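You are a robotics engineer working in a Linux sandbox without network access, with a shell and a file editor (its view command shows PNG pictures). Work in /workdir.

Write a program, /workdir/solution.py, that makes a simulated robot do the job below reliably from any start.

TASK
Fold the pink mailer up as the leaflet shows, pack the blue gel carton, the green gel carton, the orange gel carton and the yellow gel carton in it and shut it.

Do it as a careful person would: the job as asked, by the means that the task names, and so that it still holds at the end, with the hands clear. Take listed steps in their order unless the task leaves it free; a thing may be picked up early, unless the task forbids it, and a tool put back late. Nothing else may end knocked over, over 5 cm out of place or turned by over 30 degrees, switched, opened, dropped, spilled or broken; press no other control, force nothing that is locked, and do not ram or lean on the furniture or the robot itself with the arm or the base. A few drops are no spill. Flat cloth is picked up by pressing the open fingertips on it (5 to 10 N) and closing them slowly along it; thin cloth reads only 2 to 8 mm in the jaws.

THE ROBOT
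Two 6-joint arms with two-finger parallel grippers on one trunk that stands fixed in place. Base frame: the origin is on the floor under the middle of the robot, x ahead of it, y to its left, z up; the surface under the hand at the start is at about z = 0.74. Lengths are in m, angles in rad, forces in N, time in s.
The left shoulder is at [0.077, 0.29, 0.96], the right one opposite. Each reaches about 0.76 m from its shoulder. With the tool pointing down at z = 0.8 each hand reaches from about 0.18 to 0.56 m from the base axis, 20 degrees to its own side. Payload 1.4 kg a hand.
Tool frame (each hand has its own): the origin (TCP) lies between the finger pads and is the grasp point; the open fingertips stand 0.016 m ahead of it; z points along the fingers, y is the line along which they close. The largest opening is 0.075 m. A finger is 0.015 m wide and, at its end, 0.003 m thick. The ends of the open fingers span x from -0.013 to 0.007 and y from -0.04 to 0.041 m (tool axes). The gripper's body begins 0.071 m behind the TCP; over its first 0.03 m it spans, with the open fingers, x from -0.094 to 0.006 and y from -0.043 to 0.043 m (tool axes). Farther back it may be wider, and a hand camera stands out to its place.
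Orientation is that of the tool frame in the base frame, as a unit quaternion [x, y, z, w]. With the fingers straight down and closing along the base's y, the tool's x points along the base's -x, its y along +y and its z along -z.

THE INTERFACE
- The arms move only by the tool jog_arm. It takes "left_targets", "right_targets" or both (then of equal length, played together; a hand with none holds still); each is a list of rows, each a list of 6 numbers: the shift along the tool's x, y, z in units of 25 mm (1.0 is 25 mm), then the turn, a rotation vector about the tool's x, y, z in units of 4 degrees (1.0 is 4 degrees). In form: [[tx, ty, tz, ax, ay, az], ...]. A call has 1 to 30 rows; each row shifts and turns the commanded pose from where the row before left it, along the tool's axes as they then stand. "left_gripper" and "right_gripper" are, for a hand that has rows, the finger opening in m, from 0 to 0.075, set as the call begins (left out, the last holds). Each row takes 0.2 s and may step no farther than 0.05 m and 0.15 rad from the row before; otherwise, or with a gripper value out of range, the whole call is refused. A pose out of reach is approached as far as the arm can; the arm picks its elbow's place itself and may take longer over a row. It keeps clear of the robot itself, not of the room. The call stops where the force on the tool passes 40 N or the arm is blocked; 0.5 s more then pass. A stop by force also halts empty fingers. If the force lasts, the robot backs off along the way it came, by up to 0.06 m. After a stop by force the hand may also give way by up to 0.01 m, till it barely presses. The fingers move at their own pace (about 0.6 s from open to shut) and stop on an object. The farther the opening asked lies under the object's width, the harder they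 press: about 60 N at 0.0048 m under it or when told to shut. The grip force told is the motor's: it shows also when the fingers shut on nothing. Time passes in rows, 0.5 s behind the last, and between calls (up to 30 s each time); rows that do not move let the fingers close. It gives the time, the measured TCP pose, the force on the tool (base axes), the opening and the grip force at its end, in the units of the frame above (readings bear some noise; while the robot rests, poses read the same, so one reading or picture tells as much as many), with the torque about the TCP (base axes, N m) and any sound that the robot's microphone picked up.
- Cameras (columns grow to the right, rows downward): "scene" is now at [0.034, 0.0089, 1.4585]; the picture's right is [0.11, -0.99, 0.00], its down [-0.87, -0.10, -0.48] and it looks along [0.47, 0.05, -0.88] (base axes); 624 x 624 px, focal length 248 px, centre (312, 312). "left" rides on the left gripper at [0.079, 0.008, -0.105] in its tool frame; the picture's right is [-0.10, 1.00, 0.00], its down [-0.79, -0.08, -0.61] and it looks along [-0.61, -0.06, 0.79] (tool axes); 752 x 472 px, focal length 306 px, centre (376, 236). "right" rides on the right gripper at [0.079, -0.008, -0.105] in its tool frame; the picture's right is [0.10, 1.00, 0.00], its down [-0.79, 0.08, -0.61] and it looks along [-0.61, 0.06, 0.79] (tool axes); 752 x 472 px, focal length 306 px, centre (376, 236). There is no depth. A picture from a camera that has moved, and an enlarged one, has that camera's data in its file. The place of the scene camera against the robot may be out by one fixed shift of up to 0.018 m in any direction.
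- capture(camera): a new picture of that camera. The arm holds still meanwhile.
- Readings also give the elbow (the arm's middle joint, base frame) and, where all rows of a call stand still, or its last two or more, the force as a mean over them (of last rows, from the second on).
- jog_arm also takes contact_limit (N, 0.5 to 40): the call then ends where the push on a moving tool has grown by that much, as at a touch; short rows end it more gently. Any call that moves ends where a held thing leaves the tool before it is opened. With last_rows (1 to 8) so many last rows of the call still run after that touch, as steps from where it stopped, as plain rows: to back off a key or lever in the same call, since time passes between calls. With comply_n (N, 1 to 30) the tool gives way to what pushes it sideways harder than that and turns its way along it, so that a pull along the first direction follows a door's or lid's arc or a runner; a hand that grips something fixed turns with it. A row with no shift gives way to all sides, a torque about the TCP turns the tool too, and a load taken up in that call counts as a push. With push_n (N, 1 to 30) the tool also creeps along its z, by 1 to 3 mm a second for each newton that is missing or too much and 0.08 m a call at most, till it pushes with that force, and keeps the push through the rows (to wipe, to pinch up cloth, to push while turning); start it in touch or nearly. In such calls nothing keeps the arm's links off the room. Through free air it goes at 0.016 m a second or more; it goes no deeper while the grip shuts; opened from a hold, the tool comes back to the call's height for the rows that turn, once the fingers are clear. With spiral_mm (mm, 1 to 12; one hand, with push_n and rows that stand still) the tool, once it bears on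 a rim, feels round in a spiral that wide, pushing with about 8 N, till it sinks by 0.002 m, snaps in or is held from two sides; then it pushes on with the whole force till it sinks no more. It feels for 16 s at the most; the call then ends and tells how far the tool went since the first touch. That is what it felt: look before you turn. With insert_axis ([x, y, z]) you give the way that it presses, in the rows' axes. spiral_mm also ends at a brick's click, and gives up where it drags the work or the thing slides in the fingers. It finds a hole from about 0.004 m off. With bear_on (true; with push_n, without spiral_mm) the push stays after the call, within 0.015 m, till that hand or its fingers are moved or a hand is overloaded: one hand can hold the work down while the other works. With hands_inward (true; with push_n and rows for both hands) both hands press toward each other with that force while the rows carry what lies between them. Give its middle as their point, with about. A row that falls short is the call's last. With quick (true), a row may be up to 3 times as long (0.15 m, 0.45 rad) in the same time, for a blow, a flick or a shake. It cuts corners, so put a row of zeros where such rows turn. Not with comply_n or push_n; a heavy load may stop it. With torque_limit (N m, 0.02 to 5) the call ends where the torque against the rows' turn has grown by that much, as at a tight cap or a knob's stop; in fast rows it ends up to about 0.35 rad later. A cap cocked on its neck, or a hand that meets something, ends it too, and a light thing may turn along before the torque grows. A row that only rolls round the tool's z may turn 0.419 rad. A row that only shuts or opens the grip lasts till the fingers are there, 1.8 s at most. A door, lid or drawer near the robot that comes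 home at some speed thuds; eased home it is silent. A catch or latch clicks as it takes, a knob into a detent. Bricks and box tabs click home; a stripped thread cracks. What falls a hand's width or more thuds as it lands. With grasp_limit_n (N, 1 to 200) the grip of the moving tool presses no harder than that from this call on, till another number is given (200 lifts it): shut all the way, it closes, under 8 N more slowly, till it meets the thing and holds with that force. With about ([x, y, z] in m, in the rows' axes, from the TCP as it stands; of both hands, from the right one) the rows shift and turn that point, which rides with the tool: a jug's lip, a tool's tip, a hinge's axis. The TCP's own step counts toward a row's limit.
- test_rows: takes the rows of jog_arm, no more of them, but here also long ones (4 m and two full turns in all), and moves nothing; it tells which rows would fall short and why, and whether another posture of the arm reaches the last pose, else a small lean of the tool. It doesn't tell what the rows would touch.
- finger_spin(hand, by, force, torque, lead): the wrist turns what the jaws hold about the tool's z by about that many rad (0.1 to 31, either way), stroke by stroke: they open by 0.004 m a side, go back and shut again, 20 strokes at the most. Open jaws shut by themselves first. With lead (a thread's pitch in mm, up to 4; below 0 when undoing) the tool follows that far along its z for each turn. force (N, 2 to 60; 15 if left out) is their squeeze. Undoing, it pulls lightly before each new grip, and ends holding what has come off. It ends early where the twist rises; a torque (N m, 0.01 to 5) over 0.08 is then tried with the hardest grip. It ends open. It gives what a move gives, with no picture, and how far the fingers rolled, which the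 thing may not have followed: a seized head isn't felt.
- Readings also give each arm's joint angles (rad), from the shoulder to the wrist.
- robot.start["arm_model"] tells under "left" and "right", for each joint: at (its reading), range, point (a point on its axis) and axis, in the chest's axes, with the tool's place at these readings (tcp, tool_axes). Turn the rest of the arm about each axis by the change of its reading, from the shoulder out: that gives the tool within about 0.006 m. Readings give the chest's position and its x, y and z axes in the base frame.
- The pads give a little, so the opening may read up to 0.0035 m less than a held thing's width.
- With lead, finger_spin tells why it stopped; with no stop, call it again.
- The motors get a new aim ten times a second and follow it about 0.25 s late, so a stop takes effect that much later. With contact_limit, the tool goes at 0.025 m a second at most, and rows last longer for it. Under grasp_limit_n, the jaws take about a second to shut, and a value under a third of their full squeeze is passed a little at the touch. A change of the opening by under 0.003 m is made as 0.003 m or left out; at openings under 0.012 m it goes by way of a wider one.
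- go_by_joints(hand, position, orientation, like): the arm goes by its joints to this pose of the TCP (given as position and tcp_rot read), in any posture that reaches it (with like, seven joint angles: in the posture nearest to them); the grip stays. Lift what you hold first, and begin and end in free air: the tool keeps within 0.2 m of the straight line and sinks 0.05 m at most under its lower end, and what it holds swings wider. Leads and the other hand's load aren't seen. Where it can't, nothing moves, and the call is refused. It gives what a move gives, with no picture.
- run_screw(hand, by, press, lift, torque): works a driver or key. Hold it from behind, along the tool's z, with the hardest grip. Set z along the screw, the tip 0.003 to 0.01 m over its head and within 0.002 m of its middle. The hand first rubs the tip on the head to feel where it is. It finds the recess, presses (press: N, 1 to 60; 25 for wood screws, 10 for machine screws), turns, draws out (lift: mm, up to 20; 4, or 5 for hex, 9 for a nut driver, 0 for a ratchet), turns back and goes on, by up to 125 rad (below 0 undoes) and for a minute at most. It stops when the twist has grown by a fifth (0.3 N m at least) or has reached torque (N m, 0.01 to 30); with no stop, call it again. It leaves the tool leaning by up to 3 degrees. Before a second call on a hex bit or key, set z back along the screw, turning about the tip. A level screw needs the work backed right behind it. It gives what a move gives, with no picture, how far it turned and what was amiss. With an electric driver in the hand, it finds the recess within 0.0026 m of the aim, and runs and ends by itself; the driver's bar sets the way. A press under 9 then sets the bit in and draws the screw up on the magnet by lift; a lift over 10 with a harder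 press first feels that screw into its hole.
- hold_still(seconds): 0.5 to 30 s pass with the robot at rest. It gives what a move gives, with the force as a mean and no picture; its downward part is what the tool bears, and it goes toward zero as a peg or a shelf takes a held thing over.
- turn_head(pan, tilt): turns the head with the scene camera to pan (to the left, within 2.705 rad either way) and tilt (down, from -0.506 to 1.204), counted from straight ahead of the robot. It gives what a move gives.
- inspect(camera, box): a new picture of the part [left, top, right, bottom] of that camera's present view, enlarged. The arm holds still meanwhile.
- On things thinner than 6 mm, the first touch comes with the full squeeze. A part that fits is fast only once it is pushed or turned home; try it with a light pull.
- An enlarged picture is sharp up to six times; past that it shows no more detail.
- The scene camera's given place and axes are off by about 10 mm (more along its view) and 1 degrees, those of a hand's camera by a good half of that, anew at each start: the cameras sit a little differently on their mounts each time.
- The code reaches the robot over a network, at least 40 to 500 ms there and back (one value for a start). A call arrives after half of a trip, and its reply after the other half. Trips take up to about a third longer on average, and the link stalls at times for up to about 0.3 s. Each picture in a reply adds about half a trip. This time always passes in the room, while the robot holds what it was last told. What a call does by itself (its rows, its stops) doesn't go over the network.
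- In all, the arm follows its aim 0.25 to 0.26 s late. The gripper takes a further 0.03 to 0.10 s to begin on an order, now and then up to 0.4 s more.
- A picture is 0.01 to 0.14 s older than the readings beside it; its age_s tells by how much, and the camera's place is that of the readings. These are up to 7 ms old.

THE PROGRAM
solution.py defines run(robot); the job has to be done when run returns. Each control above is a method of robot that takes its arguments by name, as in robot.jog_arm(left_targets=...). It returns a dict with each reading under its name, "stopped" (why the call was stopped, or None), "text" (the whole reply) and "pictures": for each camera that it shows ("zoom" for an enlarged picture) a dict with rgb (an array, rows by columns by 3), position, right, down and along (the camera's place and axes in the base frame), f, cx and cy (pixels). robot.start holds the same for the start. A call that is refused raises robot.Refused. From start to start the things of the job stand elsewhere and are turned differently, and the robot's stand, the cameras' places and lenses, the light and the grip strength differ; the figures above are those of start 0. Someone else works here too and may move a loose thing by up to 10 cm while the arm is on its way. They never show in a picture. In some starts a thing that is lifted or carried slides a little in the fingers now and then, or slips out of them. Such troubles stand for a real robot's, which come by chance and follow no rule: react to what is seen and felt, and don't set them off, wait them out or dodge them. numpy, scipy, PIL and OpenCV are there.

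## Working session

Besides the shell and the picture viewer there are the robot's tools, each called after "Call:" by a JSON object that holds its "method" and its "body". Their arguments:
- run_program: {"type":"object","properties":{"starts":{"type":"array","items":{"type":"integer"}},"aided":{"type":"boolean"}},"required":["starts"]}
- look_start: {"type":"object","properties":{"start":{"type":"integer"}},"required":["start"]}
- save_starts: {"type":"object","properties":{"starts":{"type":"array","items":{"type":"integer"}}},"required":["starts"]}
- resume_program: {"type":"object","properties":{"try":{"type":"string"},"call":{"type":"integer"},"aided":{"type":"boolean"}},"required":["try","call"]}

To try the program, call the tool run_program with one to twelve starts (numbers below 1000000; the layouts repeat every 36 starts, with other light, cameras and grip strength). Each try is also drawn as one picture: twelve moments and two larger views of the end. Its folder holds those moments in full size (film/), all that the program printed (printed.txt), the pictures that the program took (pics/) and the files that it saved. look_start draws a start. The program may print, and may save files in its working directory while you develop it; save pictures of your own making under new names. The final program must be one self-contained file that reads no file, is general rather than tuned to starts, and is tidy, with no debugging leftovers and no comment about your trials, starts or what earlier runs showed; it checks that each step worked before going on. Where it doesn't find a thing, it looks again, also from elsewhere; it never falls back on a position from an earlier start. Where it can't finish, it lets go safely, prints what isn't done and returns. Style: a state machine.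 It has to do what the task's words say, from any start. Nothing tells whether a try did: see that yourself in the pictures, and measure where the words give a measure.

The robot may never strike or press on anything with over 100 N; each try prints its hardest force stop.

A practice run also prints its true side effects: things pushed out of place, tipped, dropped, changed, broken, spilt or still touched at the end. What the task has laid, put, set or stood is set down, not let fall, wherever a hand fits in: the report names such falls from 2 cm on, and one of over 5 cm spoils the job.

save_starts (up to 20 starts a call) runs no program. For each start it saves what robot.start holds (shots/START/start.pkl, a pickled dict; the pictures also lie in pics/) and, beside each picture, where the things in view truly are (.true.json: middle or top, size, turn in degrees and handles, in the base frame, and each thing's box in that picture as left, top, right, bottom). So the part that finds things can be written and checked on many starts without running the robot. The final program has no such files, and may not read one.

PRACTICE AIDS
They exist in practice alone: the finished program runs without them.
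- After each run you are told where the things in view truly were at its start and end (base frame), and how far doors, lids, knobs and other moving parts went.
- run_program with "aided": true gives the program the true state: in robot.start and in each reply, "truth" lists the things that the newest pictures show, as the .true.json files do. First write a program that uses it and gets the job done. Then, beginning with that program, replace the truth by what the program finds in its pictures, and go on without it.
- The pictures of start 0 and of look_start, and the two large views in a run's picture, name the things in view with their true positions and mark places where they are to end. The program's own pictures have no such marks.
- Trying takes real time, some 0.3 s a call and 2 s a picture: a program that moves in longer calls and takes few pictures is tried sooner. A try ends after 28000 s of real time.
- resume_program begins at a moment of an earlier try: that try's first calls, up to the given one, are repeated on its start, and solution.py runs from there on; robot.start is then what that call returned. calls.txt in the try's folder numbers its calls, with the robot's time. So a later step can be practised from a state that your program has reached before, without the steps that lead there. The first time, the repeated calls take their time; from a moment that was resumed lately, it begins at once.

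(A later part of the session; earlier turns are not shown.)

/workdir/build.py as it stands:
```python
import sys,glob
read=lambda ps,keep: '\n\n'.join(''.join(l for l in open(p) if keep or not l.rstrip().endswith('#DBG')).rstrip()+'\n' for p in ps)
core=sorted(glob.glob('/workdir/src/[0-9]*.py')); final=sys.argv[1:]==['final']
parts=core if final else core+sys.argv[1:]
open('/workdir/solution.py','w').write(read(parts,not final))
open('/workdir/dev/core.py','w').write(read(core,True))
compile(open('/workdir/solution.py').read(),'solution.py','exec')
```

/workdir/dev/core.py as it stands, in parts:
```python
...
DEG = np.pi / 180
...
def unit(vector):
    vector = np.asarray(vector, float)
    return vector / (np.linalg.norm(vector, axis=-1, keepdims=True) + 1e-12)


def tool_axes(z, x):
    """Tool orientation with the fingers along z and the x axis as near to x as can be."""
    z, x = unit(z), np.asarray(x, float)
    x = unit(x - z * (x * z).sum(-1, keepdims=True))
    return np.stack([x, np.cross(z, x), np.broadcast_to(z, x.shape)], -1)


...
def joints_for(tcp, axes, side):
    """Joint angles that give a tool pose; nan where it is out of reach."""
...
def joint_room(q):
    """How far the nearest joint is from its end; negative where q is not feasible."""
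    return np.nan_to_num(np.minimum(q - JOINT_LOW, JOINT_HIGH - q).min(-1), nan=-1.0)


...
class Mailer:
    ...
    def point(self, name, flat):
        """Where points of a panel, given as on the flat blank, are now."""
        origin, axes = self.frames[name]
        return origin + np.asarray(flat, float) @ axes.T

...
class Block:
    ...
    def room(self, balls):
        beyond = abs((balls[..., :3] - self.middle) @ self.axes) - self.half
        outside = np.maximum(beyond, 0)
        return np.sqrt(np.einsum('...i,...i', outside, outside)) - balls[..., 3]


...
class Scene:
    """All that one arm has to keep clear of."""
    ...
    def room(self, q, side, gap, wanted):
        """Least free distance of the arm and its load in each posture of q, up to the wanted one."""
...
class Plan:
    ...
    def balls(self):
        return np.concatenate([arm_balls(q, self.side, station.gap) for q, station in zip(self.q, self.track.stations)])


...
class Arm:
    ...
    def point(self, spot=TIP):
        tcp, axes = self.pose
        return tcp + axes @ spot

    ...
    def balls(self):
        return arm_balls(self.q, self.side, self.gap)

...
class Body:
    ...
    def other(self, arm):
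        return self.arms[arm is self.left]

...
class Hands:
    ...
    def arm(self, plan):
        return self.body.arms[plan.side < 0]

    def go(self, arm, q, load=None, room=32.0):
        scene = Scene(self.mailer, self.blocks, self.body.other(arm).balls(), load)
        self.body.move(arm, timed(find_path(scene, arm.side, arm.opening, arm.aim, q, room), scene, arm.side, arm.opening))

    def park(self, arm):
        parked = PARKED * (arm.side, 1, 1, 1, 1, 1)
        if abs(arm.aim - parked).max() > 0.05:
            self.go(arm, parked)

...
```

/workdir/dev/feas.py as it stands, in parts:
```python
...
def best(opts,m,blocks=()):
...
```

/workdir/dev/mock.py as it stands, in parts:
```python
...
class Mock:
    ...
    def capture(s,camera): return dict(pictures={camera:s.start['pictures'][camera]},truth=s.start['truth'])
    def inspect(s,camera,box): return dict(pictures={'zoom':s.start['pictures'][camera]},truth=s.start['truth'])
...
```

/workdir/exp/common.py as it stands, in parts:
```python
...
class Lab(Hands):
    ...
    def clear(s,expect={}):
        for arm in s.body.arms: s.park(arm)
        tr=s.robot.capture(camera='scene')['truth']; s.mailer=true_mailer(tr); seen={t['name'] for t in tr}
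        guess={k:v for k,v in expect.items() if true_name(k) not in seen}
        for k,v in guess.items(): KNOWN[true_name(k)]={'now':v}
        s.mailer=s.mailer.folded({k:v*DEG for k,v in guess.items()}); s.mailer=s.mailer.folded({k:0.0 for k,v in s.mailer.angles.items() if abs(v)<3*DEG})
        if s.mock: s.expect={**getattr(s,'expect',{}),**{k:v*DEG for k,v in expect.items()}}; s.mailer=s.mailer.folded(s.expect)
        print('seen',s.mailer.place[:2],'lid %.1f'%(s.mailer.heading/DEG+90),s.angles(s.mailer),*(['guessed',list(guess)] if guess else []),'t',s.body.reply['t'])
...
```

Call:
{"method": "resume_program", "body": {"try": "037_start7", "call": 426, "aided": true}}

```text
start 7: the program ran to its end; ended at 1101 s after 56 calls; force stops 0; side effects: none; picture: runs/041_start7/film.png
truly, at the start (base frame, m): pink mailer middle [0.402, -0.069, 0.741], turned -71.0 degrees; blue gel carton middle [0.419, -0.454, 0.766], turned -90.0 degrees; pink mailer inside top [0.406, -0.068, 0.743], turned -71.0 degrees; green gel carton middle [0.489, -0.457, 0.766], turned -95.0 degrees; orange gel carton middle [0.559, -0.461, 0.766], turned -92.0 degrees; yellow gel carton middle [0.629, -0.465, 0.766], turned -96.0 degrees; pink mailer front wall middle [0.309, -0.1, 0.741], turned to 0.0 degrees (shut 90.0, open 0.0); pink mailer left front ear middle [0.267, 0.028, 0.741], turned to -0.0 degrees (shut 90.0, open 0.0); pink mailer left outer wall middle [0.357, 0.064, 0.741], turned to 0.0 degrees (shut 90.0, open 0.0); pink mailer left wall top middle [0.346, 0.097, 0.741], turned to 0.0 degrees (shut 90.0, open 0.0); pink mailer left inner wall middle [0.335, 0.129, 0.741], turned to 0.0 degrees (shut 90.0, open 0.0); pink mailer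 right front ear middle [0.353, -0.227, 0.741], turned to -0.0 degrees (shut 90.0, open 0.0); pink mailer back wall middle [0.495, -0.038, 0.741], turned to -0.0 degrees (shut 90.0, open 0.0); pink mailer left back ear middle [0.451, 0.09, 0.741], turned to 0.0 degrees (shut 90.0, open 0.0); pink mailer right outer wall middle [0.446, -0.202, 0.741], turned to 0.0 degrees (shut 90.0, open 0.0); pink mailer right wall top middle [0.458, -0.235, 0.741], turned to 0.0 degrees (shut 90.0, open 0.0)
truly, at the end (base frame, m): pink mailer middle [0.381, 0.003, 0.741], turned -90.0 degrees; blue gel carton middle [0.419, -0.454, 0.766], turned -90.0 degrees; pink mailer inside top [0.385, 0.003, 0.743], turned -90.0 degrees; green gel carton middle [0.489, -0.457, 0.766], turned -95.0 degrees; orange gel carton middle [0.559, -0.461, 0.766], turned -92.0 degrees; yellow gel carton middle [0.629, -0.465, 0.766], turned -96.0 degrees; carton board middle [0.524, -0.459, 0.744], turned -93.0 degrees
truly, parts that move: pink mailer front wall turns from 90 (shut) to 0 (open) degrees: 0 at the start, 0 to 91.2 on the way, 91.2 at the end; pink mailer left front ear turns from 90 (shut) to 0 (open) degrees: -0 at the start, -0 to 94.3 on the way, 74.7 at the end; pink mailer left outer wall turns from 90 (shut) to 0 (open) degrees: 0 at the start, 0 to 0.3 on the way, 0.1 at the end; pink mailer left wall top turns from 90 (shut) to 0 (open) degrees: 0 at the start, 0 to 0.3 on the way, 0.3 at the end; pink mailer left inner wall turns from 90 (shut) to 0 (open) degrees: 0 at the start, 0 to 18.6 on the way, 18.6 at the end; pink mailer right front ear turns from 90 (shut) to 0 (open) degrees: -0 at the start, -0 to 89.9 on the way, 89.6 at the end; pink mailer back wall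 turns from 90 (shut) to 0 (open) degrees: -0 at the start, -0 to 85.9 on the way, 85.4 at the end; pink mailer left back ear turns from 90 (shut) to 0 (open) degrees: 0 at the start, 0 to 86.1 on the way, 74.6 at the end
frontE=74 LbackE=74 | moved 0 0 -0 0
 cinch   l t1020 gap 54.3 lag -5 -7 -10 rot -2 2 0 F 4 1 -8 | front=83 back=78 RfrontE=79 LfrontE=76 LbackE=76 | moved 0 0 -0 -0
 cinch   l t1022 gap 46.0 lag -2 -9 -9 rot -2 1 -0 F 3 0 -8 | front=86 back=80 RfrontE=82 LfrontE=82 LbackE=82 | moved 0 1 -0 -0
 cinch   l t1024 gap 38.8 lag -1 -9 -8 rot -2 1 -0 F 3 -0 -6 | front=88 back=81 RfrontE=85 LfrontE=86 LbackE=80 | moved 0 1 -0 -0
 cinch   l t1025 gap 31.2 lag 2 -9 -6 rot -2 0 -0 F 2 0 -7 | front=91 back=82 RfrontE=87 LfrontE=91 LbackE=85 | moved 0 1 -0 -0
 near    r t1037 gap 43.7 lag -1 1 1 rot 0 0 0 F -1 1 -0 | RbackE=78 Router=42 LfrontE=92 LbackE=85 | moved 0 1 -0 -0
 at 2    r t1040 gap 43.7 lag 1 0 -1 rot -0 0 -0 F -3 1 -3 | RbackE=79 Router=44 | moved 0 1 -0 -0
 at 3    r t1043 gap 43.7 lag -2 -3 -1 rot -1 -0 0 F -1 1 0 | RfrontE=88 RbackE=84 Router=60 Rtop=50 Rinner=16 | moved 0 1 -0 -0
 at 4    r t1046 gap 43.7 lag 1 0 -0 rot 0 -0 -0 F -2 1 -1 | RbackE=86 Router=70 Rtop=52 Rinner=17 | moved 0 1 -0 -0
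 at 5    r t1048 gap 43.7 lag 0 0 -0 rot -0 0 0 F -2 0 -1 | RfrontE=89 RbackE=88 Router=80 Rtop=51 | moved 0 1 1 -0
 at 6    r t1050 gap 40.7 lag -2 0 1 rot 0 1 -0 F -1 -1 1 | RbackE=90 Router=90 Rtop=50 LfrontE=93 LbackE=86 | moved 0 1 1 -0
 at 7    r t1053 gap 43.7 lag 1 -1 -1 rot -0 -0 -0 F -1 0 -3 | back=83 RfrontE=90 Rtop=63 Rinner=24 | moved 0 1 -0 -0
 at 8    r t1055 gap 43.7 lag 1 -1 -1 rot -0 0 -0 F 0 -0 -1 | back=84 Rtop=74 Rinner=33 LbackE=76 | moved 0 1 -0 -0
 at 9    r t1058 gap 43.7 lag 1 -0 -2 rot -0 -0 -0 F 1 -1 -1 | back=84 Rtop=87 Rinner=37 | moved 0 1 -0 -0
 at 10   r t1060 gap 40.3 lag 0 2 3 rot 0 -0 -0 F 0 1 -5 | back=85 Rtop=93 Rinner=42 | moved 1 1 -0 -0
 at 11   r t1062 gap 37.6 lag 0 4 4 rot 1 -0 -0 F -0 2 -7 | Rtop=96 Rinner=49 | moved 1 1 -0 -0
 at 12   r t1064 gap 30.4 lag -1 4 2 rot 1 1 -0 F -0 0 -4 | back=86 Rtop=98 Rinner=59 | moved -1 1 -0 -0
 at 13   r t1068 gap 12.2 lag -2 -2 -3 rot -0 1 0 F 1 0 -2 | back=85 Rtop=69 Rinner=109 LfrontE=90 LbackE=76 | moved -3 1 -0 0
 squeezedr t1070 gap 8.4 lag -1 -2 -3 rot -0 0 0 F 1 -1 0 | Rtop=70 Rinner=110 LfrontE=90 LbackE=75 | moved -3 1 -0 0
 waited  r t1077 gap 8.4 lag -1 -1 -2 rot -0 1 0 F 0 0 -1 |  | moved -3 1 -0 0
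 open    r t1079 gap 30.4 lag -1 -1 -2 rot -0 1 0 F 0 0 -1 | Rinner=109 | moved -3 1 -0 0
seen [381.   3.] lid 0.0 front=91 back=85 RfrontE=90 RbackE=90 Router=90 Rtop=90 Rinner=90 LfrontE=90 LbackE=75 Linner=19 guessed ['right inner', 'right top', 'right outer'] t 1100.1
```

```bash
cd /workdir; head -12 runs/041_start7/printed.txt; ls runs/041_start7 runs/041_start7/pics | tail -30; cat dev/mont.py; tail -30 runs/041_start7/calls.txt | cut -c1-200
```

```text
seen [380.   0.] lid 0.0  t 998.2
seen [380.   0.] lid 0.0 front=77 back=73 RfrontE=77 RbackE=76 Router=44 Rtop=49 Rinner=13 LfrontE=75 LbackE=75 Linner=19 guessed ['front', 'back', 'right outer', 'right top', 'right inner', 'left inner', 'right front ear', 'left front ear', 'right back ear', 'left back ear'] t 998.2
plan right cost 0.01 tip [163.8 -20.   67.7] z [-7.2  4.1 -5.6] x [-3.2 -9.1 -2.5]
plan left cost 0.73 tip [-71.2  -0.   67. ] z [ 6.4  0.  -7.7] x [ 7.7 -0.   6.4]
 touch   l t1014 gap 74.1 lag 0 -3 -2 rot 0 0 -1 F 1 0 -1 | LbackE=76 | moved 0 0 -0 0
 hold    l t1016 gap 73.7 lag -3 -6 -9 rot -1 2 -1 F 1 0 -8 | back=74 | moved 0 0 1 0
 cinch   l t1019 gap 64.2 lag -5 -6 -10 rot -1 2 0 F 3 0 -8 | front=80 back=77 LfrontE=74 LbackE=74 | moved 0 0 -0 0
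 cinch   l t1020 gap 54.3 lag -5 -7 -10 rot -2 2 0 F 4 1 -8 | front=83 back=78 RfrontE=79 LfrontE=76 LbackE=76 | moved 0 0 -0 -0
 cinch   l t1022 gap 46.0 lag -2 -9 -9 rot -2 1 -0 F 3 0 -8 | front=86 back=80 RfrontE=82 LfrontE=82 LbackE=82 | moved 0 1 -0 -0
 cinch   l t1024 gap 38.8 lag -1 -9 -8 rot -2 1 -0 F 3 -0 -6 | front=88 back=81 RfrontE=85 LfrontE=86 LbackE=80 | moved 0 1 -0 -0
 cinch   l t1025 gap 31.2 lag 2 -9 -6 rot -2 0 -0 F 2 0 -7 | front=91 back=82 RfrontE=87 LfrontE=91 LbackE=85 | moved 0 1 -0 -0
 near    r t1037 gap 43.7 lag -1 1 1 rot 0 0 0 F -1 1 -0 | RbackE=78 Router=42 LfrontE=92 LbackE=85 | moved 0 1 -0 -0
runs/041_start7:
calls.txt
film
film.png
log.pkl
pics
printed.txt
solution.py

runs/041_start7/pics:
491_scene.json
491_scene.png
492_scene.json
492_scene.png
495_scene.json
495_scene.png
496_scene.json
496_scene.png
505_left.json
505_left.png
517_right.json
517_right.png
537_right.json
537_right.png
548_scene.json
548_scene.png
import sys,glob
from PIL import Image,ImageDraw
run=sorted(glob.glob(f'/workdir/runs/{sys.argv[1]}*'))[-1]
pat=sys.argv[2] if len(sys.argv)>2 else 'zoom'
w=int(sys.argv[3]) if len(sys.argv)>3 else 500
fs=[f for f in sorted(glob.glob(run+'/pics/*.png')) if any(p in f.split('/')[-1] for p in pat.split(',')) and '000_' not in f]
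if len(sys.argv)>4: fs=eval('fs['+sys.argv[4]+']')
n=max(1,min(len(fs),1600//w)); ims=[Image.open(f) for f in fs]
h=max(int(i.height*w/i.width) for i in ims)
W=Image.new('RGB',(w*n,h*((len(fs)+n-1)//n)))
for i,(f,im) in enumerate(zip(fs,ims)):
    im=im.resize((w,int(im.height*w/im.width)),Image.LANCZOS); ImageDraw.Draw(im).text((3,3),f.split('/')[-1][:-4],fill=(0,0,255)); W.paste(im,(w*(i%n),h*(i//n)))
W.save('/workdir/pics/a.png')
453 1039.8 s jog_arm
454 1041.6 s jog_arm
455 1043.2 s jog_arm
456 1044.8 s jog_arm
457 1046.4 s jog_arm
458 1048.2 s jog_arm
459 1050.1 s jog_arm
460 1051.7 s jog_arm
461 1053.3 s jog_arm
462 1055.3 s jog_arm
463 1057.6 s jog_arm
464 1059.9 s jog_arm
465 1061.5 s jog_arm
466 1063.6 s jog_arm
467 1064.8 s jog_arm
468 1066.5 s jog_arm
469 1068.2 s jog_arm
470 1069.8 s jog_arm
471 1070.2 s capture
472 1071.7 s jog_arm
473 1072.8 s jog_arm
474 1077.0 s hold_still
475 1078.6 s jog_arm
476 1081.1 s jog_arm
477 1083.1 s jog_arm
478 1085.1 s jog_arm
479 1091.1 s jog_arm
480 1098.6 s jog_arm
481 1100.1 s jog_arm
482 1100.6 s capture
```

View /workdir/runs/041_start7/film.png

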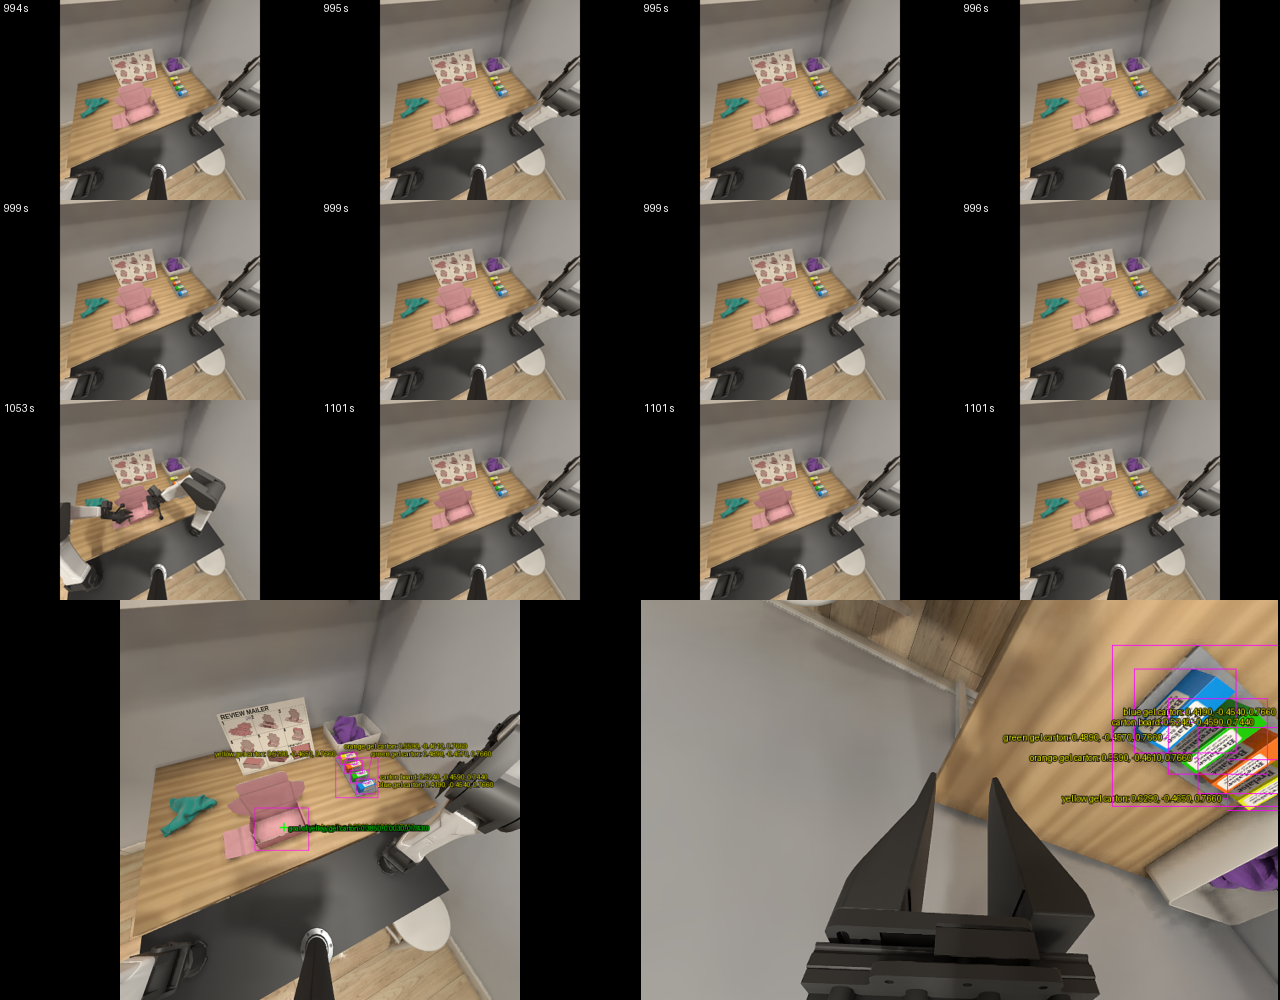

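```bash
cd /workdir; cat > exp/b.py <<'E'
def look_from(lab,arm,target,direction,dist=170):
    place,rot=arm.mount; best=None
    for roll in np.arange(0,360,15)*DEG:
        cam=tool_axes(direction,(np.cos(roll),np.sin(roll),0)); axes=cam@rot.T; tcp=target-dist*unit(direction)-axes@place
        q=joints_for(tcp,axes,arm.side)
        if joint_room(q)>0.1:
            r=Scene(lab.mailer,lab.blocks,lab.body.other(arm).balls()).room(q[None],arm.side,arm.opening,30)[0]
            sc=min(joint_room(q),0.4)*50+r
            if r>15 and (best is None or sc>best[0]): best=(sc,q)
    if best is None: print('no view'); return
    lab.go(arm,best[1]); return lab.robot.capture(camera=arm.name)
def steps(lab):
    lab.clear({'front':91,'back':85,'right outer':90,'right top':70,'right inner':110,'left inner':19,'right front ear':90,'left front ear':75,'right back ear':90,'left back ear':75})
    m=lab.mailer
    r=look_from(lab,lab.body.left,m.point('base',(100,0,10)),m.axes@(1,0,-0.9),230)
    if r:
        for t in r['truth']:
            if 'right' in t['name']: print(t)
        lab.robot.inspect(camera='left',box=[226,136,526,336])
    lab.park(lab.body.left)
    r=look_from(lab,lab.body.right,m.point('base',(105,-30,40)),m.axes@(-0.1,1,-0.9),230)
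    if r: lab.robot.inspect(camera='right',box=[226,136,526,336])
E
python3 build.py exp/common.py exp/b.py; python3 dev/mock.py 7 @381,3,0 2>&1 | tail -5
```

```text
seen [381.   3.] lid 0.0  t 7.6000000000000005
seen [381.   3.] lid 0.0 front=91 back=85 RfrontE=90 RbackE=90 Router=90 Rtop=70 Rinner=110 LfrontE=75 LbackE=75 Linner=19 guessed ['front', 'back', 'right outer', 'right top', 'right inner', 'left inner', 'right front ear', 'left front ear', 'right back ear', 'left back ear'] t 7.6000000000000005
start 7 sim 34 calls 9 cpu 2.0
```

Call:
{"method": "resume_program", "body": {"try": "041_start7", "call": 482, "aided": true}}

```text
start 7: the program ran to its end; ended at 1138 s after 14 calls; force stops 0; side effects: none; picture: runs/042_start7/film.png
truly, at the start (base frame, m): pink mailer middle [0.402, -0.069, 0.741], turned -71.0 degrees; blue gel carton middle [0.419, -0.454, 0.766], turned -90.0 degrees; pink mailer inside top [0.406, -0.068, 0.743], turned -71.0 degrees; green gel carton middle [0.489, -0.457, 0.766], turned -95.0 degrees; orange gel carton middle [0.559, -0.461, 0.766], turned -92.0 degrees; yellow gel carton middle [0.629, -0.465, 0.766], turned -96.0 degrees; pink mailer front wall middle [0.309, -0.1, 0.741], turned to 0.0 degrees (shut 90.0, open 0.0); pink mailer left front ear middle [0.267, 0.028, 0.741], turned to -0.0 degrees (shut 90.0, open 0.0); pink mailer left outer wall middle [0.357, 0.064, 0.741], turned to 0.0 degrees (shut 90.0, open 0.0); pink mailer left wall top middle [0.346, 0.097, 0.741], turned to 0.0 degrees (shut 90.0, open 0.0); pink mailer left inner wall middle [0.335, 0.129, 0.741], turned to 0.0 degrees (shut 90.0, open 0.0); pink mailer right front ear middle [0.353, -0.227,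 0.741], turned to -0.0 degrees (shut 90.0, open 0.0); pink mailer back wall middle [0.495, -0.038, 0.741], turned to -0.0 degrees (shut 90.0, open 0.0); pink mailer left back ear middle [0.451, 0.09, 0.741], turned to 0.0 degrees (shut 90.0, open 0.0); pink mailer right outer wall middle [0.446, -0.202, 0.741], turned to 0.0 degrees (shut 90.0, open 0.0); pink mailer right wall top middle [0.458, -0.235, 0.741], turned to 0.0 degrees (shut 90.0, open 0.0)
truly, at the end (base frame, m): pink mailer middle [0.381, 0.003, 0.741], turned -90.0 degrees; blue gel carton middle [0.419, -0.454, 0.766], turned -90.0 degrees; pink mailer inside top [0.385, 0.003, 0.743], turned -90.0 degrees; green gel carton middle [0.489, -0.457, 0.766], turned -95.0 degrees; orange gel carton middle [0.559, -0.461, 0.766], turned -92.0 degrees; yellow gel carton middle [0.629, -0.465, 0.766], turned -96.0 degrees; pink mailer right front ear middle [0.345, -0.103, 0.771], turned to 89.6 degrees (shut 90.0, open 0.0); pink mailer right wall top middle [0.381, -0.103, 0.806], turned to 69.4 degrees (shut 90.0, open 0.0); pink mailer right inner wall middle [0.381, -0.099, 0.776], turned to 109.1 degrees (shut 90.0, open 0.0); pink mailer right outer wall middle [0.381, -0.106, 0.773], turned to 89.9 degrees (shut 90.0, open 0.0); pink mailer front wall middle [0.316, 0.003, 0.773], turned to 91.2 degrees (shut 90.0, open 0.0); pink mailer right lid wing middle [0.458, -0.118, 0.871], turned to 0.9 degrees (shut 90.0, open 0.0); pink mailer lid middle [0.459, 0.002, 0.869], turned to -0.5 degrees (shut 90.0, open 0.0); pink mailer back wall middle [0.45, 0.002, 0.773], turned to 85.4 degrees (shut 90.0, open 0.0); pink mailer left front ear middle [0.345, 0.115, 0.771], turned to 74.7 degrees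 (shut 90.0, open 0.0); pink mailer tuck flap middle [0.467, 0.002, 0.961], turned to 0.0 degrees (shut 90.0, open 0.0)
truly, parts that move: pink mailer front wall turns from 90 (shut) to 0 (open) degrees: 0 at the start, 0 to 91.2 on the way, 91.2 at the end; pink mailer left front ear turns from 90 (shut) to 0 (open) degrees: -0 at the start, -0 to 94.3 on the way, 74.7 at the end; pink mailer left outer wall turns from 90 (shut) to 0 (open) degrees: 0 at the start, 0 to 0.3 on the way, 0.1 at the end; pink mailer left wall top turns from 90 (shut) to 0 (open) degrees: 0 at the start, 0 to 0.3 on the way, 0.3 at the end; pink mailer left inner wall turns from 90 (shut) to 0 (open) degrees: 0 at the start, 0 to 18.6 on the way, 18.6 at the end; pink mailer right front ear turns from 90 (shut) to 0 (open) degrees: -0 at the start, -0 to 89.9 on the way, 89.6 at the end; pink mailer back wall turns from 90 (shut) to 0 (open) degrees: -0 at the start, -0 to 85.9 on the way, 85.4 at the end; pink mailer left back ear turns from 90 (shut) to 0 (open) degrees: 0 at the start, 0 to 86.1 on the way, 74.6 at the end
seen [381.   3.] lid 0.0  t 1104.0
seen [381.   3.] lid 0.0 front=91 back=85 RfrontE=90 RbackE=90 Router=90 Rtop=70 Rinner=110 LfrontE=75 LbackE=75 Linner=19 guessed ['front', 'back', 'right outer', 'right top', 'right inner', 'left inner', 'right front ear', 'left front ear', 'right back ear', 'left back ear'] t 1104.0
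{'name': 'pink mailer right wall top', 'centre': [0.381, -0.103, 0.806], 'moves': 'turns', 'axis': [-1.0, 0.0, 0.0], 'pivot': [0.381, -0.106, 0.805], 'now': 69.4, 'shut_open': [90.0, 0.0]}
{'name': 'pink mailer right inner wall', 'centre': [0.381, -0.099, 0.776], 'handles': [[0.381, -0.098, 0.753]], 'moves': 'turns', 'axis': [-1.0, 0.0, 0.0], 'pivot': [0.381, -0.1, 0.807], 'now': 109.1, 'shut_open': [90.0, 0.0]}
{'name': 'pink mailer right front ear', 'centre': [0.345, -0.103, 0.771], 'handles': [[0.37, -0.103, 0.767]], 'moves': 'turns', 'axis': [0.02, 0.0, 1.0], 'pivot': [0.315, -0.102, 0.774], 'now': 89.6, 'shut_open': [90.0, 0.0]}
{'name': 'pink mailer right lid wing', 'centre': [0.458, -0.118, 0.871], 'handles': [[0.459, -0.141, 0.885]], 'moves': 'turns', 'axis': [-0.09, 0.0, -1.0], 'pivot': [0.458, -0.095, 0.867], 'now': 0.9, 'shut_open': [90.0, 0.0]}
```

```bash
cd /workdir; python3 dev/mont.py 042 zoom 800
```

```text
(no output)
```

View /workdir/pics/a.png

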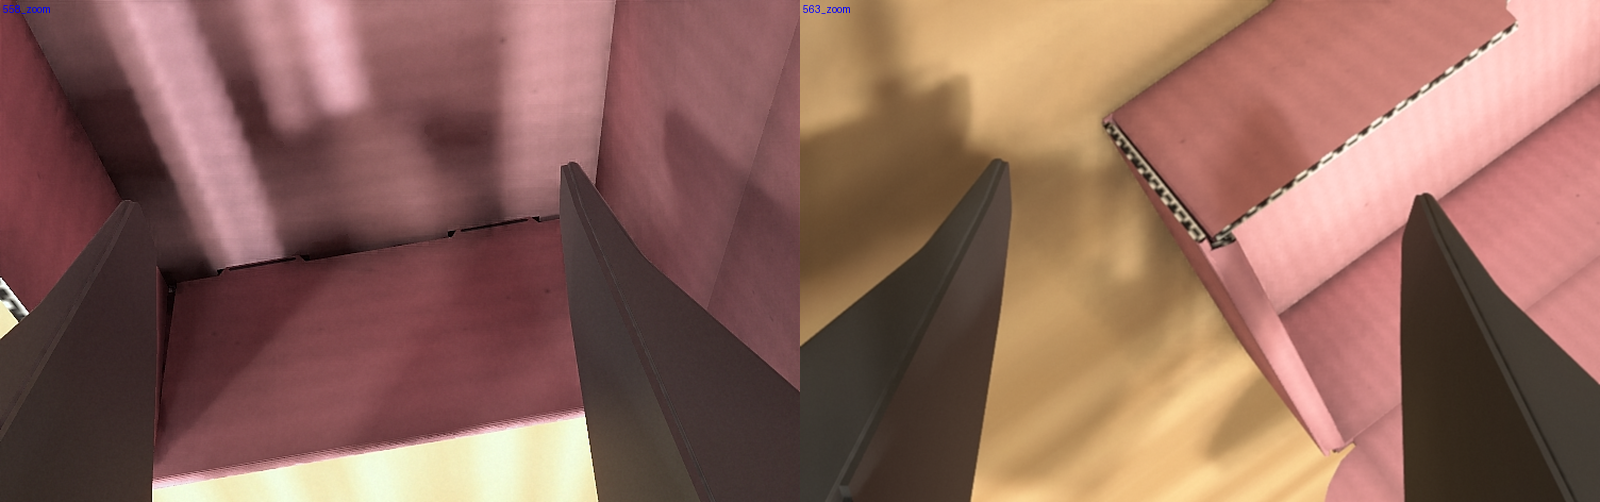

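```bash
cd /workdir; python3 dev/mont.py 041 505_left,537_right 800; cat dev/ov.py
```

```text
import sys,pickle; sys.path.insert(0,'/workdir/dev')
from core import *
import card0,io0
class A: pass
def arms_at(run,t):
    log=pickle.load(open(run+'/log.pkl','rb')); out={}
    for n,sd in(('left',1),('right',-1)):
        a=Arm(n,sd); a.offsets=np.array(CAL7[n][0])*DEG; a.reading=[l for l in log if l[0]==n and l[3]<=t+0.6][-1][2]; out[n]=a
    return out
CAL7={'left':([0.75,-0.16,0.75,-0.67,-1.69,0.77],[-1.8,8.24,6.56],[0.07,0.05,-0.29]),'right':([0.62,0.39,-1.41,1.72,-2.81,1.28],[0.89,-0.66,3.35],[0.26,0.22,0.41])}
def draw(p,c,R,balls,col,im,k):
    a,z=card0.proj(p,c,R,balls[:,:3])
    for (x,y),d,r in zip(a,z,balls[:,3]):
        if d>20: cv2.circle(im,(int((x+.5)*k),int((y+.5)*k)),int(r*p['f']/d*k),col,1,cv2.LINE_AA)
def bulge(a):
    j,tcp,ax=arm_chain(a.q,a.side); out=(about(2,a.q[0])@about(1,a.q[1:4].sum()))[:,0]
    return np.array([[*(j[3]-out*d),31] for d in(45,68)]+[[*((j[2]+j[3])/2-out*38),30]])
if __name__=='__main__':
    run=io0.run('039'); arms=arms_at(run,1033); p=io0.load(run+'/pics/514_right.png'); a=arms['right']; tcp,ax=a.pose
    c=tcp+ax@(a.mount[0]+CAL7['right'][1]); R=ax@turn(np.array(CAL7['right'][2])*DEG)@a.mount[1]
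    im=cv2.resize(np.clip(p['rgb'][:,:,::-1]*1.8,0,255).astype('u1'),None,fx=2,fy=2); draw(p,c,R,arms['left'].balls(),(0,255,0),im,2); draw(p,c,R,bulge(arms['left']),(255,0,0),im,2)
    im1=im[100:900,900:]
    st=pickle.load(open('/workdir/shots/7/start.pkl','rb')); s=st['pictures']['scene']; P,N,I=card0.flat_samples(); o=np.array([402,-69,740.]); Rb=about(2,-71.3*DEG)
    c,R=card0.cam(s); c1,R1,f=card0.fit(s,Rb.T@(c-o),Rb.T@R,P,N,sched=(12,8,5,3,3),sig=(20,0.03)); c=o+Rb@c1; R=Rb@R1
    run=io0.run('037'); arms=arms_at(run,882); p=io0.load(run+'/pics/446_scene.png')
    im=cv2.resize(p['rgb'][:,:,::-1],None,fx=2.5,fy=2.5,interpolation=cv2.INTER_CUBIC)
    for a in arms.values(): draw(p,c,R,a.balls(),(0,255,0),im,2.5); draw(p,c,R,bulge(a),(255,0,0),im,2.5)
    cv2.imwrite('/workdir/pics/a.png',np.hstack([im1,im[350:1150,200:1300]]))
```

View /workdir/pics/a.png

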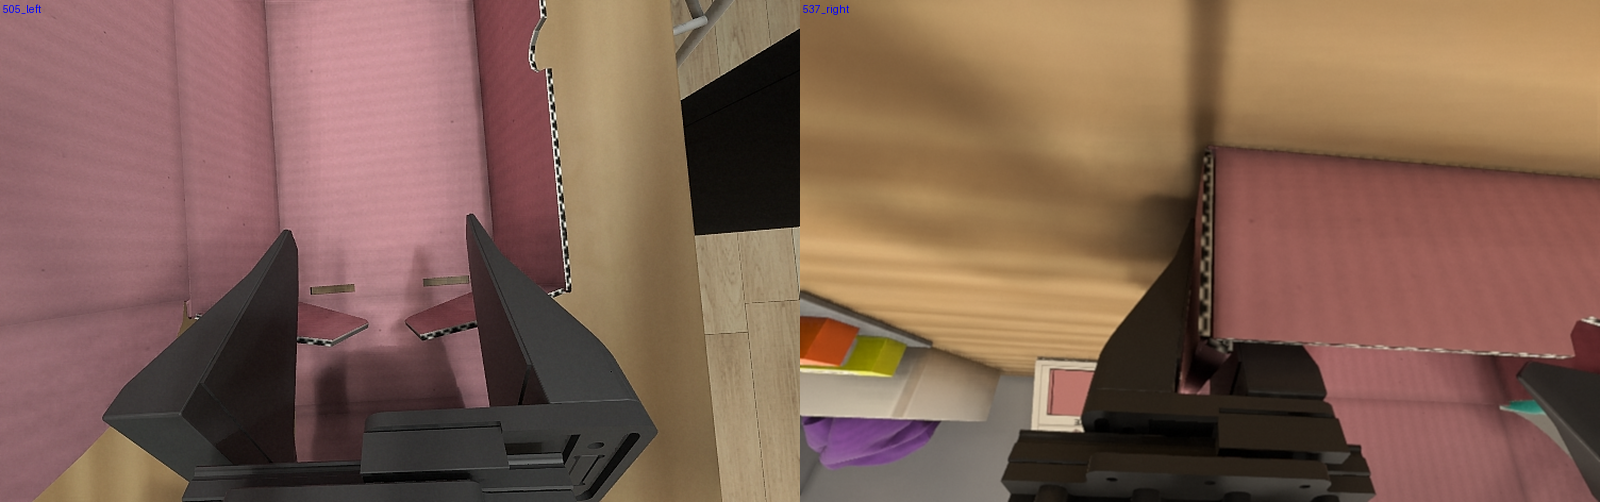

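```bash
cd /workdir; for r in 037 033 032; do echo "## $r"; awk '/^def shapes_of/,0' runs/${r}_start7/solution.py; done; for r in 029 026; do echo "## $r"; awk '/^def steps/,0' runs/${r}_start7/solution.py; done; grep -n "plan\|seen" runs/037_start7/printed.txt | cut -c1-200
```

```text
## 037
def shapes_of(t):
    n=len(t.stations); return [t.stations[i].mailer for i in [0,n//3,n//2,n-5,n-1]]
def grid(us,vs): return [(u,v) for u in us for v in vs]


def steps(lab):
    A=lambda:lab.mailer.angles
    lab.clear({'front':79,'back':73,'right inner':19,'left inner':19,'right front ear':75,'left front ear':75,'right back ear':75,'left back ear':75})
    for sd,nm in list(SIDES.items())[:1]:
        o,tp,n=flap_names(sd)
        base=grid([-sd*80,-sd*50,-sd*20],[-30,0,30])
        both=lambda ts:lab.pick([(t,hold_track(shapes_of(t),base)) for t in ts])
        lab.stroke(*both([lift_track(A(),sd,e) for e in(1,0.85)])); lab.clear({o:51,tp:0,n:19})
        lab.overfold(*both([curl_track(A(),sd,76*DEG)]),35); lab.clear({o:49,tp:42,n:19})
        lab.roll(*both([roll_track(A(),sd,e) for e in(1,0.85)])); lab.clear({n:90,tp:90,o:90})
## 033
def shapes_of(t):
    n=len(t.stations); return [t.stations[i].mailer for i in [0,n//3,n//2,n-5,n-1]]
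def grid(us,vs): return [(u,v) for u in us for v in vs]


def steps(lab):
    A=lambda:lab.mailer.angles
    lab.clear({'front':81,'back':74,'right inner':19,'left inner':19})
    for wall,v in(('back',1),('front',-1)):
      for sd,nm in SIDES.items():
        n=f'{nm} {wall} ear'
        t=ear_track(A(),n,128*DEG)
        h=hold_track(shapes_of(t),grid([-70,-35,0,35,70],[-30,0,30]))
        lab.stroke(*lab.pick([(t,h)])); lab.clear({n:75})
    for sd,nm in SIDES.items():
        n=nm+' inner'
        opts=[]
        for e in(1,0.8):
            t=roll_track(A(),sd,e); opts.append((t,hold_track(shapes_of(t),grid([-sd*80,-sd*50,-sd*20],[-30,0,30]))))
        lab.roll(*lab.pick(opts)); lab.clear({n:90,nm+' top':90,nm+' outer':90})
## 032
def shapes_of(t):
    n=len(t.stations); return [t.stations[i].mailer for i in [0,n//3,n//2,n-5,n-1]]
def grid(us,vs): return [(u,v) for u in us for v in vs]


def steps(lab):
    A=lambda:lab.mailer.angles
    lab.clear({'front':81,'back':76,'right inner':19})
    for sd,nm in [(-1,'left')]:
        n=nm+' inner'
        p,=lab.pick([(pry_track(A(),n,60.8,[-12.,0,12],40*DEG,15),None)]); lab.pry(p); lab.clear({n:19})
    for wall,v in(('back',1),('front',-1)):
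      for sd,nm in SIDES.items():
        n=f'{nm} {wall} ear'
        t=stroke_track(A(),n,52.,v*92.,132*DEG)
        h=hold_track(shapes_of(t),grid([-70,-35,0,35,70],[-30,0,30]))
        lab.stroke(*lab.pick([(t,h)])); lab.clear({n:78})
    for sd,nm in SIDES.items():
        n=nm+' inner'
        opts=[]
        for e in(48,38):
            t=roll_track(A(),sd,e*DEG); opts.append((t,hold_track(shapes_of(t),grid([-sd*80,-sd*50,-sd*20],[-30,0,30]))))
        lab.roll(*lab.pick(opts)); lab.clear({n:90,nm+' top':90,nm+' outer':90})
        break
## 029
def steps(lab):
    A=lambda:lab.mailer.angles
    lab.clear({'front':83,'back':30,'left back ear':36})
    lab.overfold(*lab.pick([(back_track(A(),sd,ld*DEG,138*DEG),None) for sd in SIDES for ld in(0,20)])); lab.clear({'back':83,'left back ear':0})
## 026
def steps(lab):
    A=lambda:lab.mailer.angles
    lab.pry(*lab.pick([(pry_track(A(),'front',63,[-90.,-60,-30,30,60,90],45*DEG),None)])); lab.clear({'front':24})
    lab.fold_front(*lab.pick([(front_track(A(),f*DEG),None) for f in(55,70)])); lab.clear({'front':83})
    lab.fold_back(*lab.pick([(back_track(A(),sd,t*DEG),tip_track(A(),t*DEG)) for sd in SIDES for t in(25,32,40)])); lab.clear({'back':83})
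1:seen [380.   0.] lid 0.0  t 811.8
2:seen [380.   0.] lid 0.0 front=79 back=73 RfrontE=75 RbackE=75 Rinner=19 LfrontE=75 LbackE=75 Linner=19 guessed ['front', 'back', 'right inner', 'left inner', 'right front ear', 'left front ear', 'r
3:plan right cost 0.00 tip [227.8 -30.    2.9] z [-7.9  0.  -6.2] x [ -0. -10.  -0.]
4:plan left cost 0.00 tip [-80.  -30.    3.5] z [ 3.1 -2.7 -9.1] x [-9.5 -0.4 -3.1]
11:seen [380.   0.] lid 0.0 front=77 back=73 RfrontE=91 RbackE=91 Router=51 Rinner=19 LfrontE=75 LbackE=76 Linner=19 guessed ['right outer', 'right top', 'right inner'] t 914.4
12:plan right cost 0.00 tip [148.9 -40.   48.9] z [-3.4 -0.  -9.4] x [  0. -10.   0.]
13:plan left cost 0.00 tip [-80.  -30.    3.5] z [ 3.1 -2.7 -9.1] x [-9.5 -0.4 -3.1]
22:seen [380.   0.] lid 0.0 front=77 back=73 RfrontE=77 RbackE=76 Router=49 Rtop=42 Rinner=19 LfrontE=75 LbackE=76 Linner=19 guessed ['right outer', 'right top', 'right inner'] t 994.3
23:plan right cost 0.00 tip [156.7 -30.   76.8] z [-7.7  0.  -6.4] x [ -0. -10.  -0.]
24:plan left cost 0.00 tip [-80.  -30.    3.5] z [ 3.1 -2.7 -9.1] x [-9.5 -0.4 -3.1]
```

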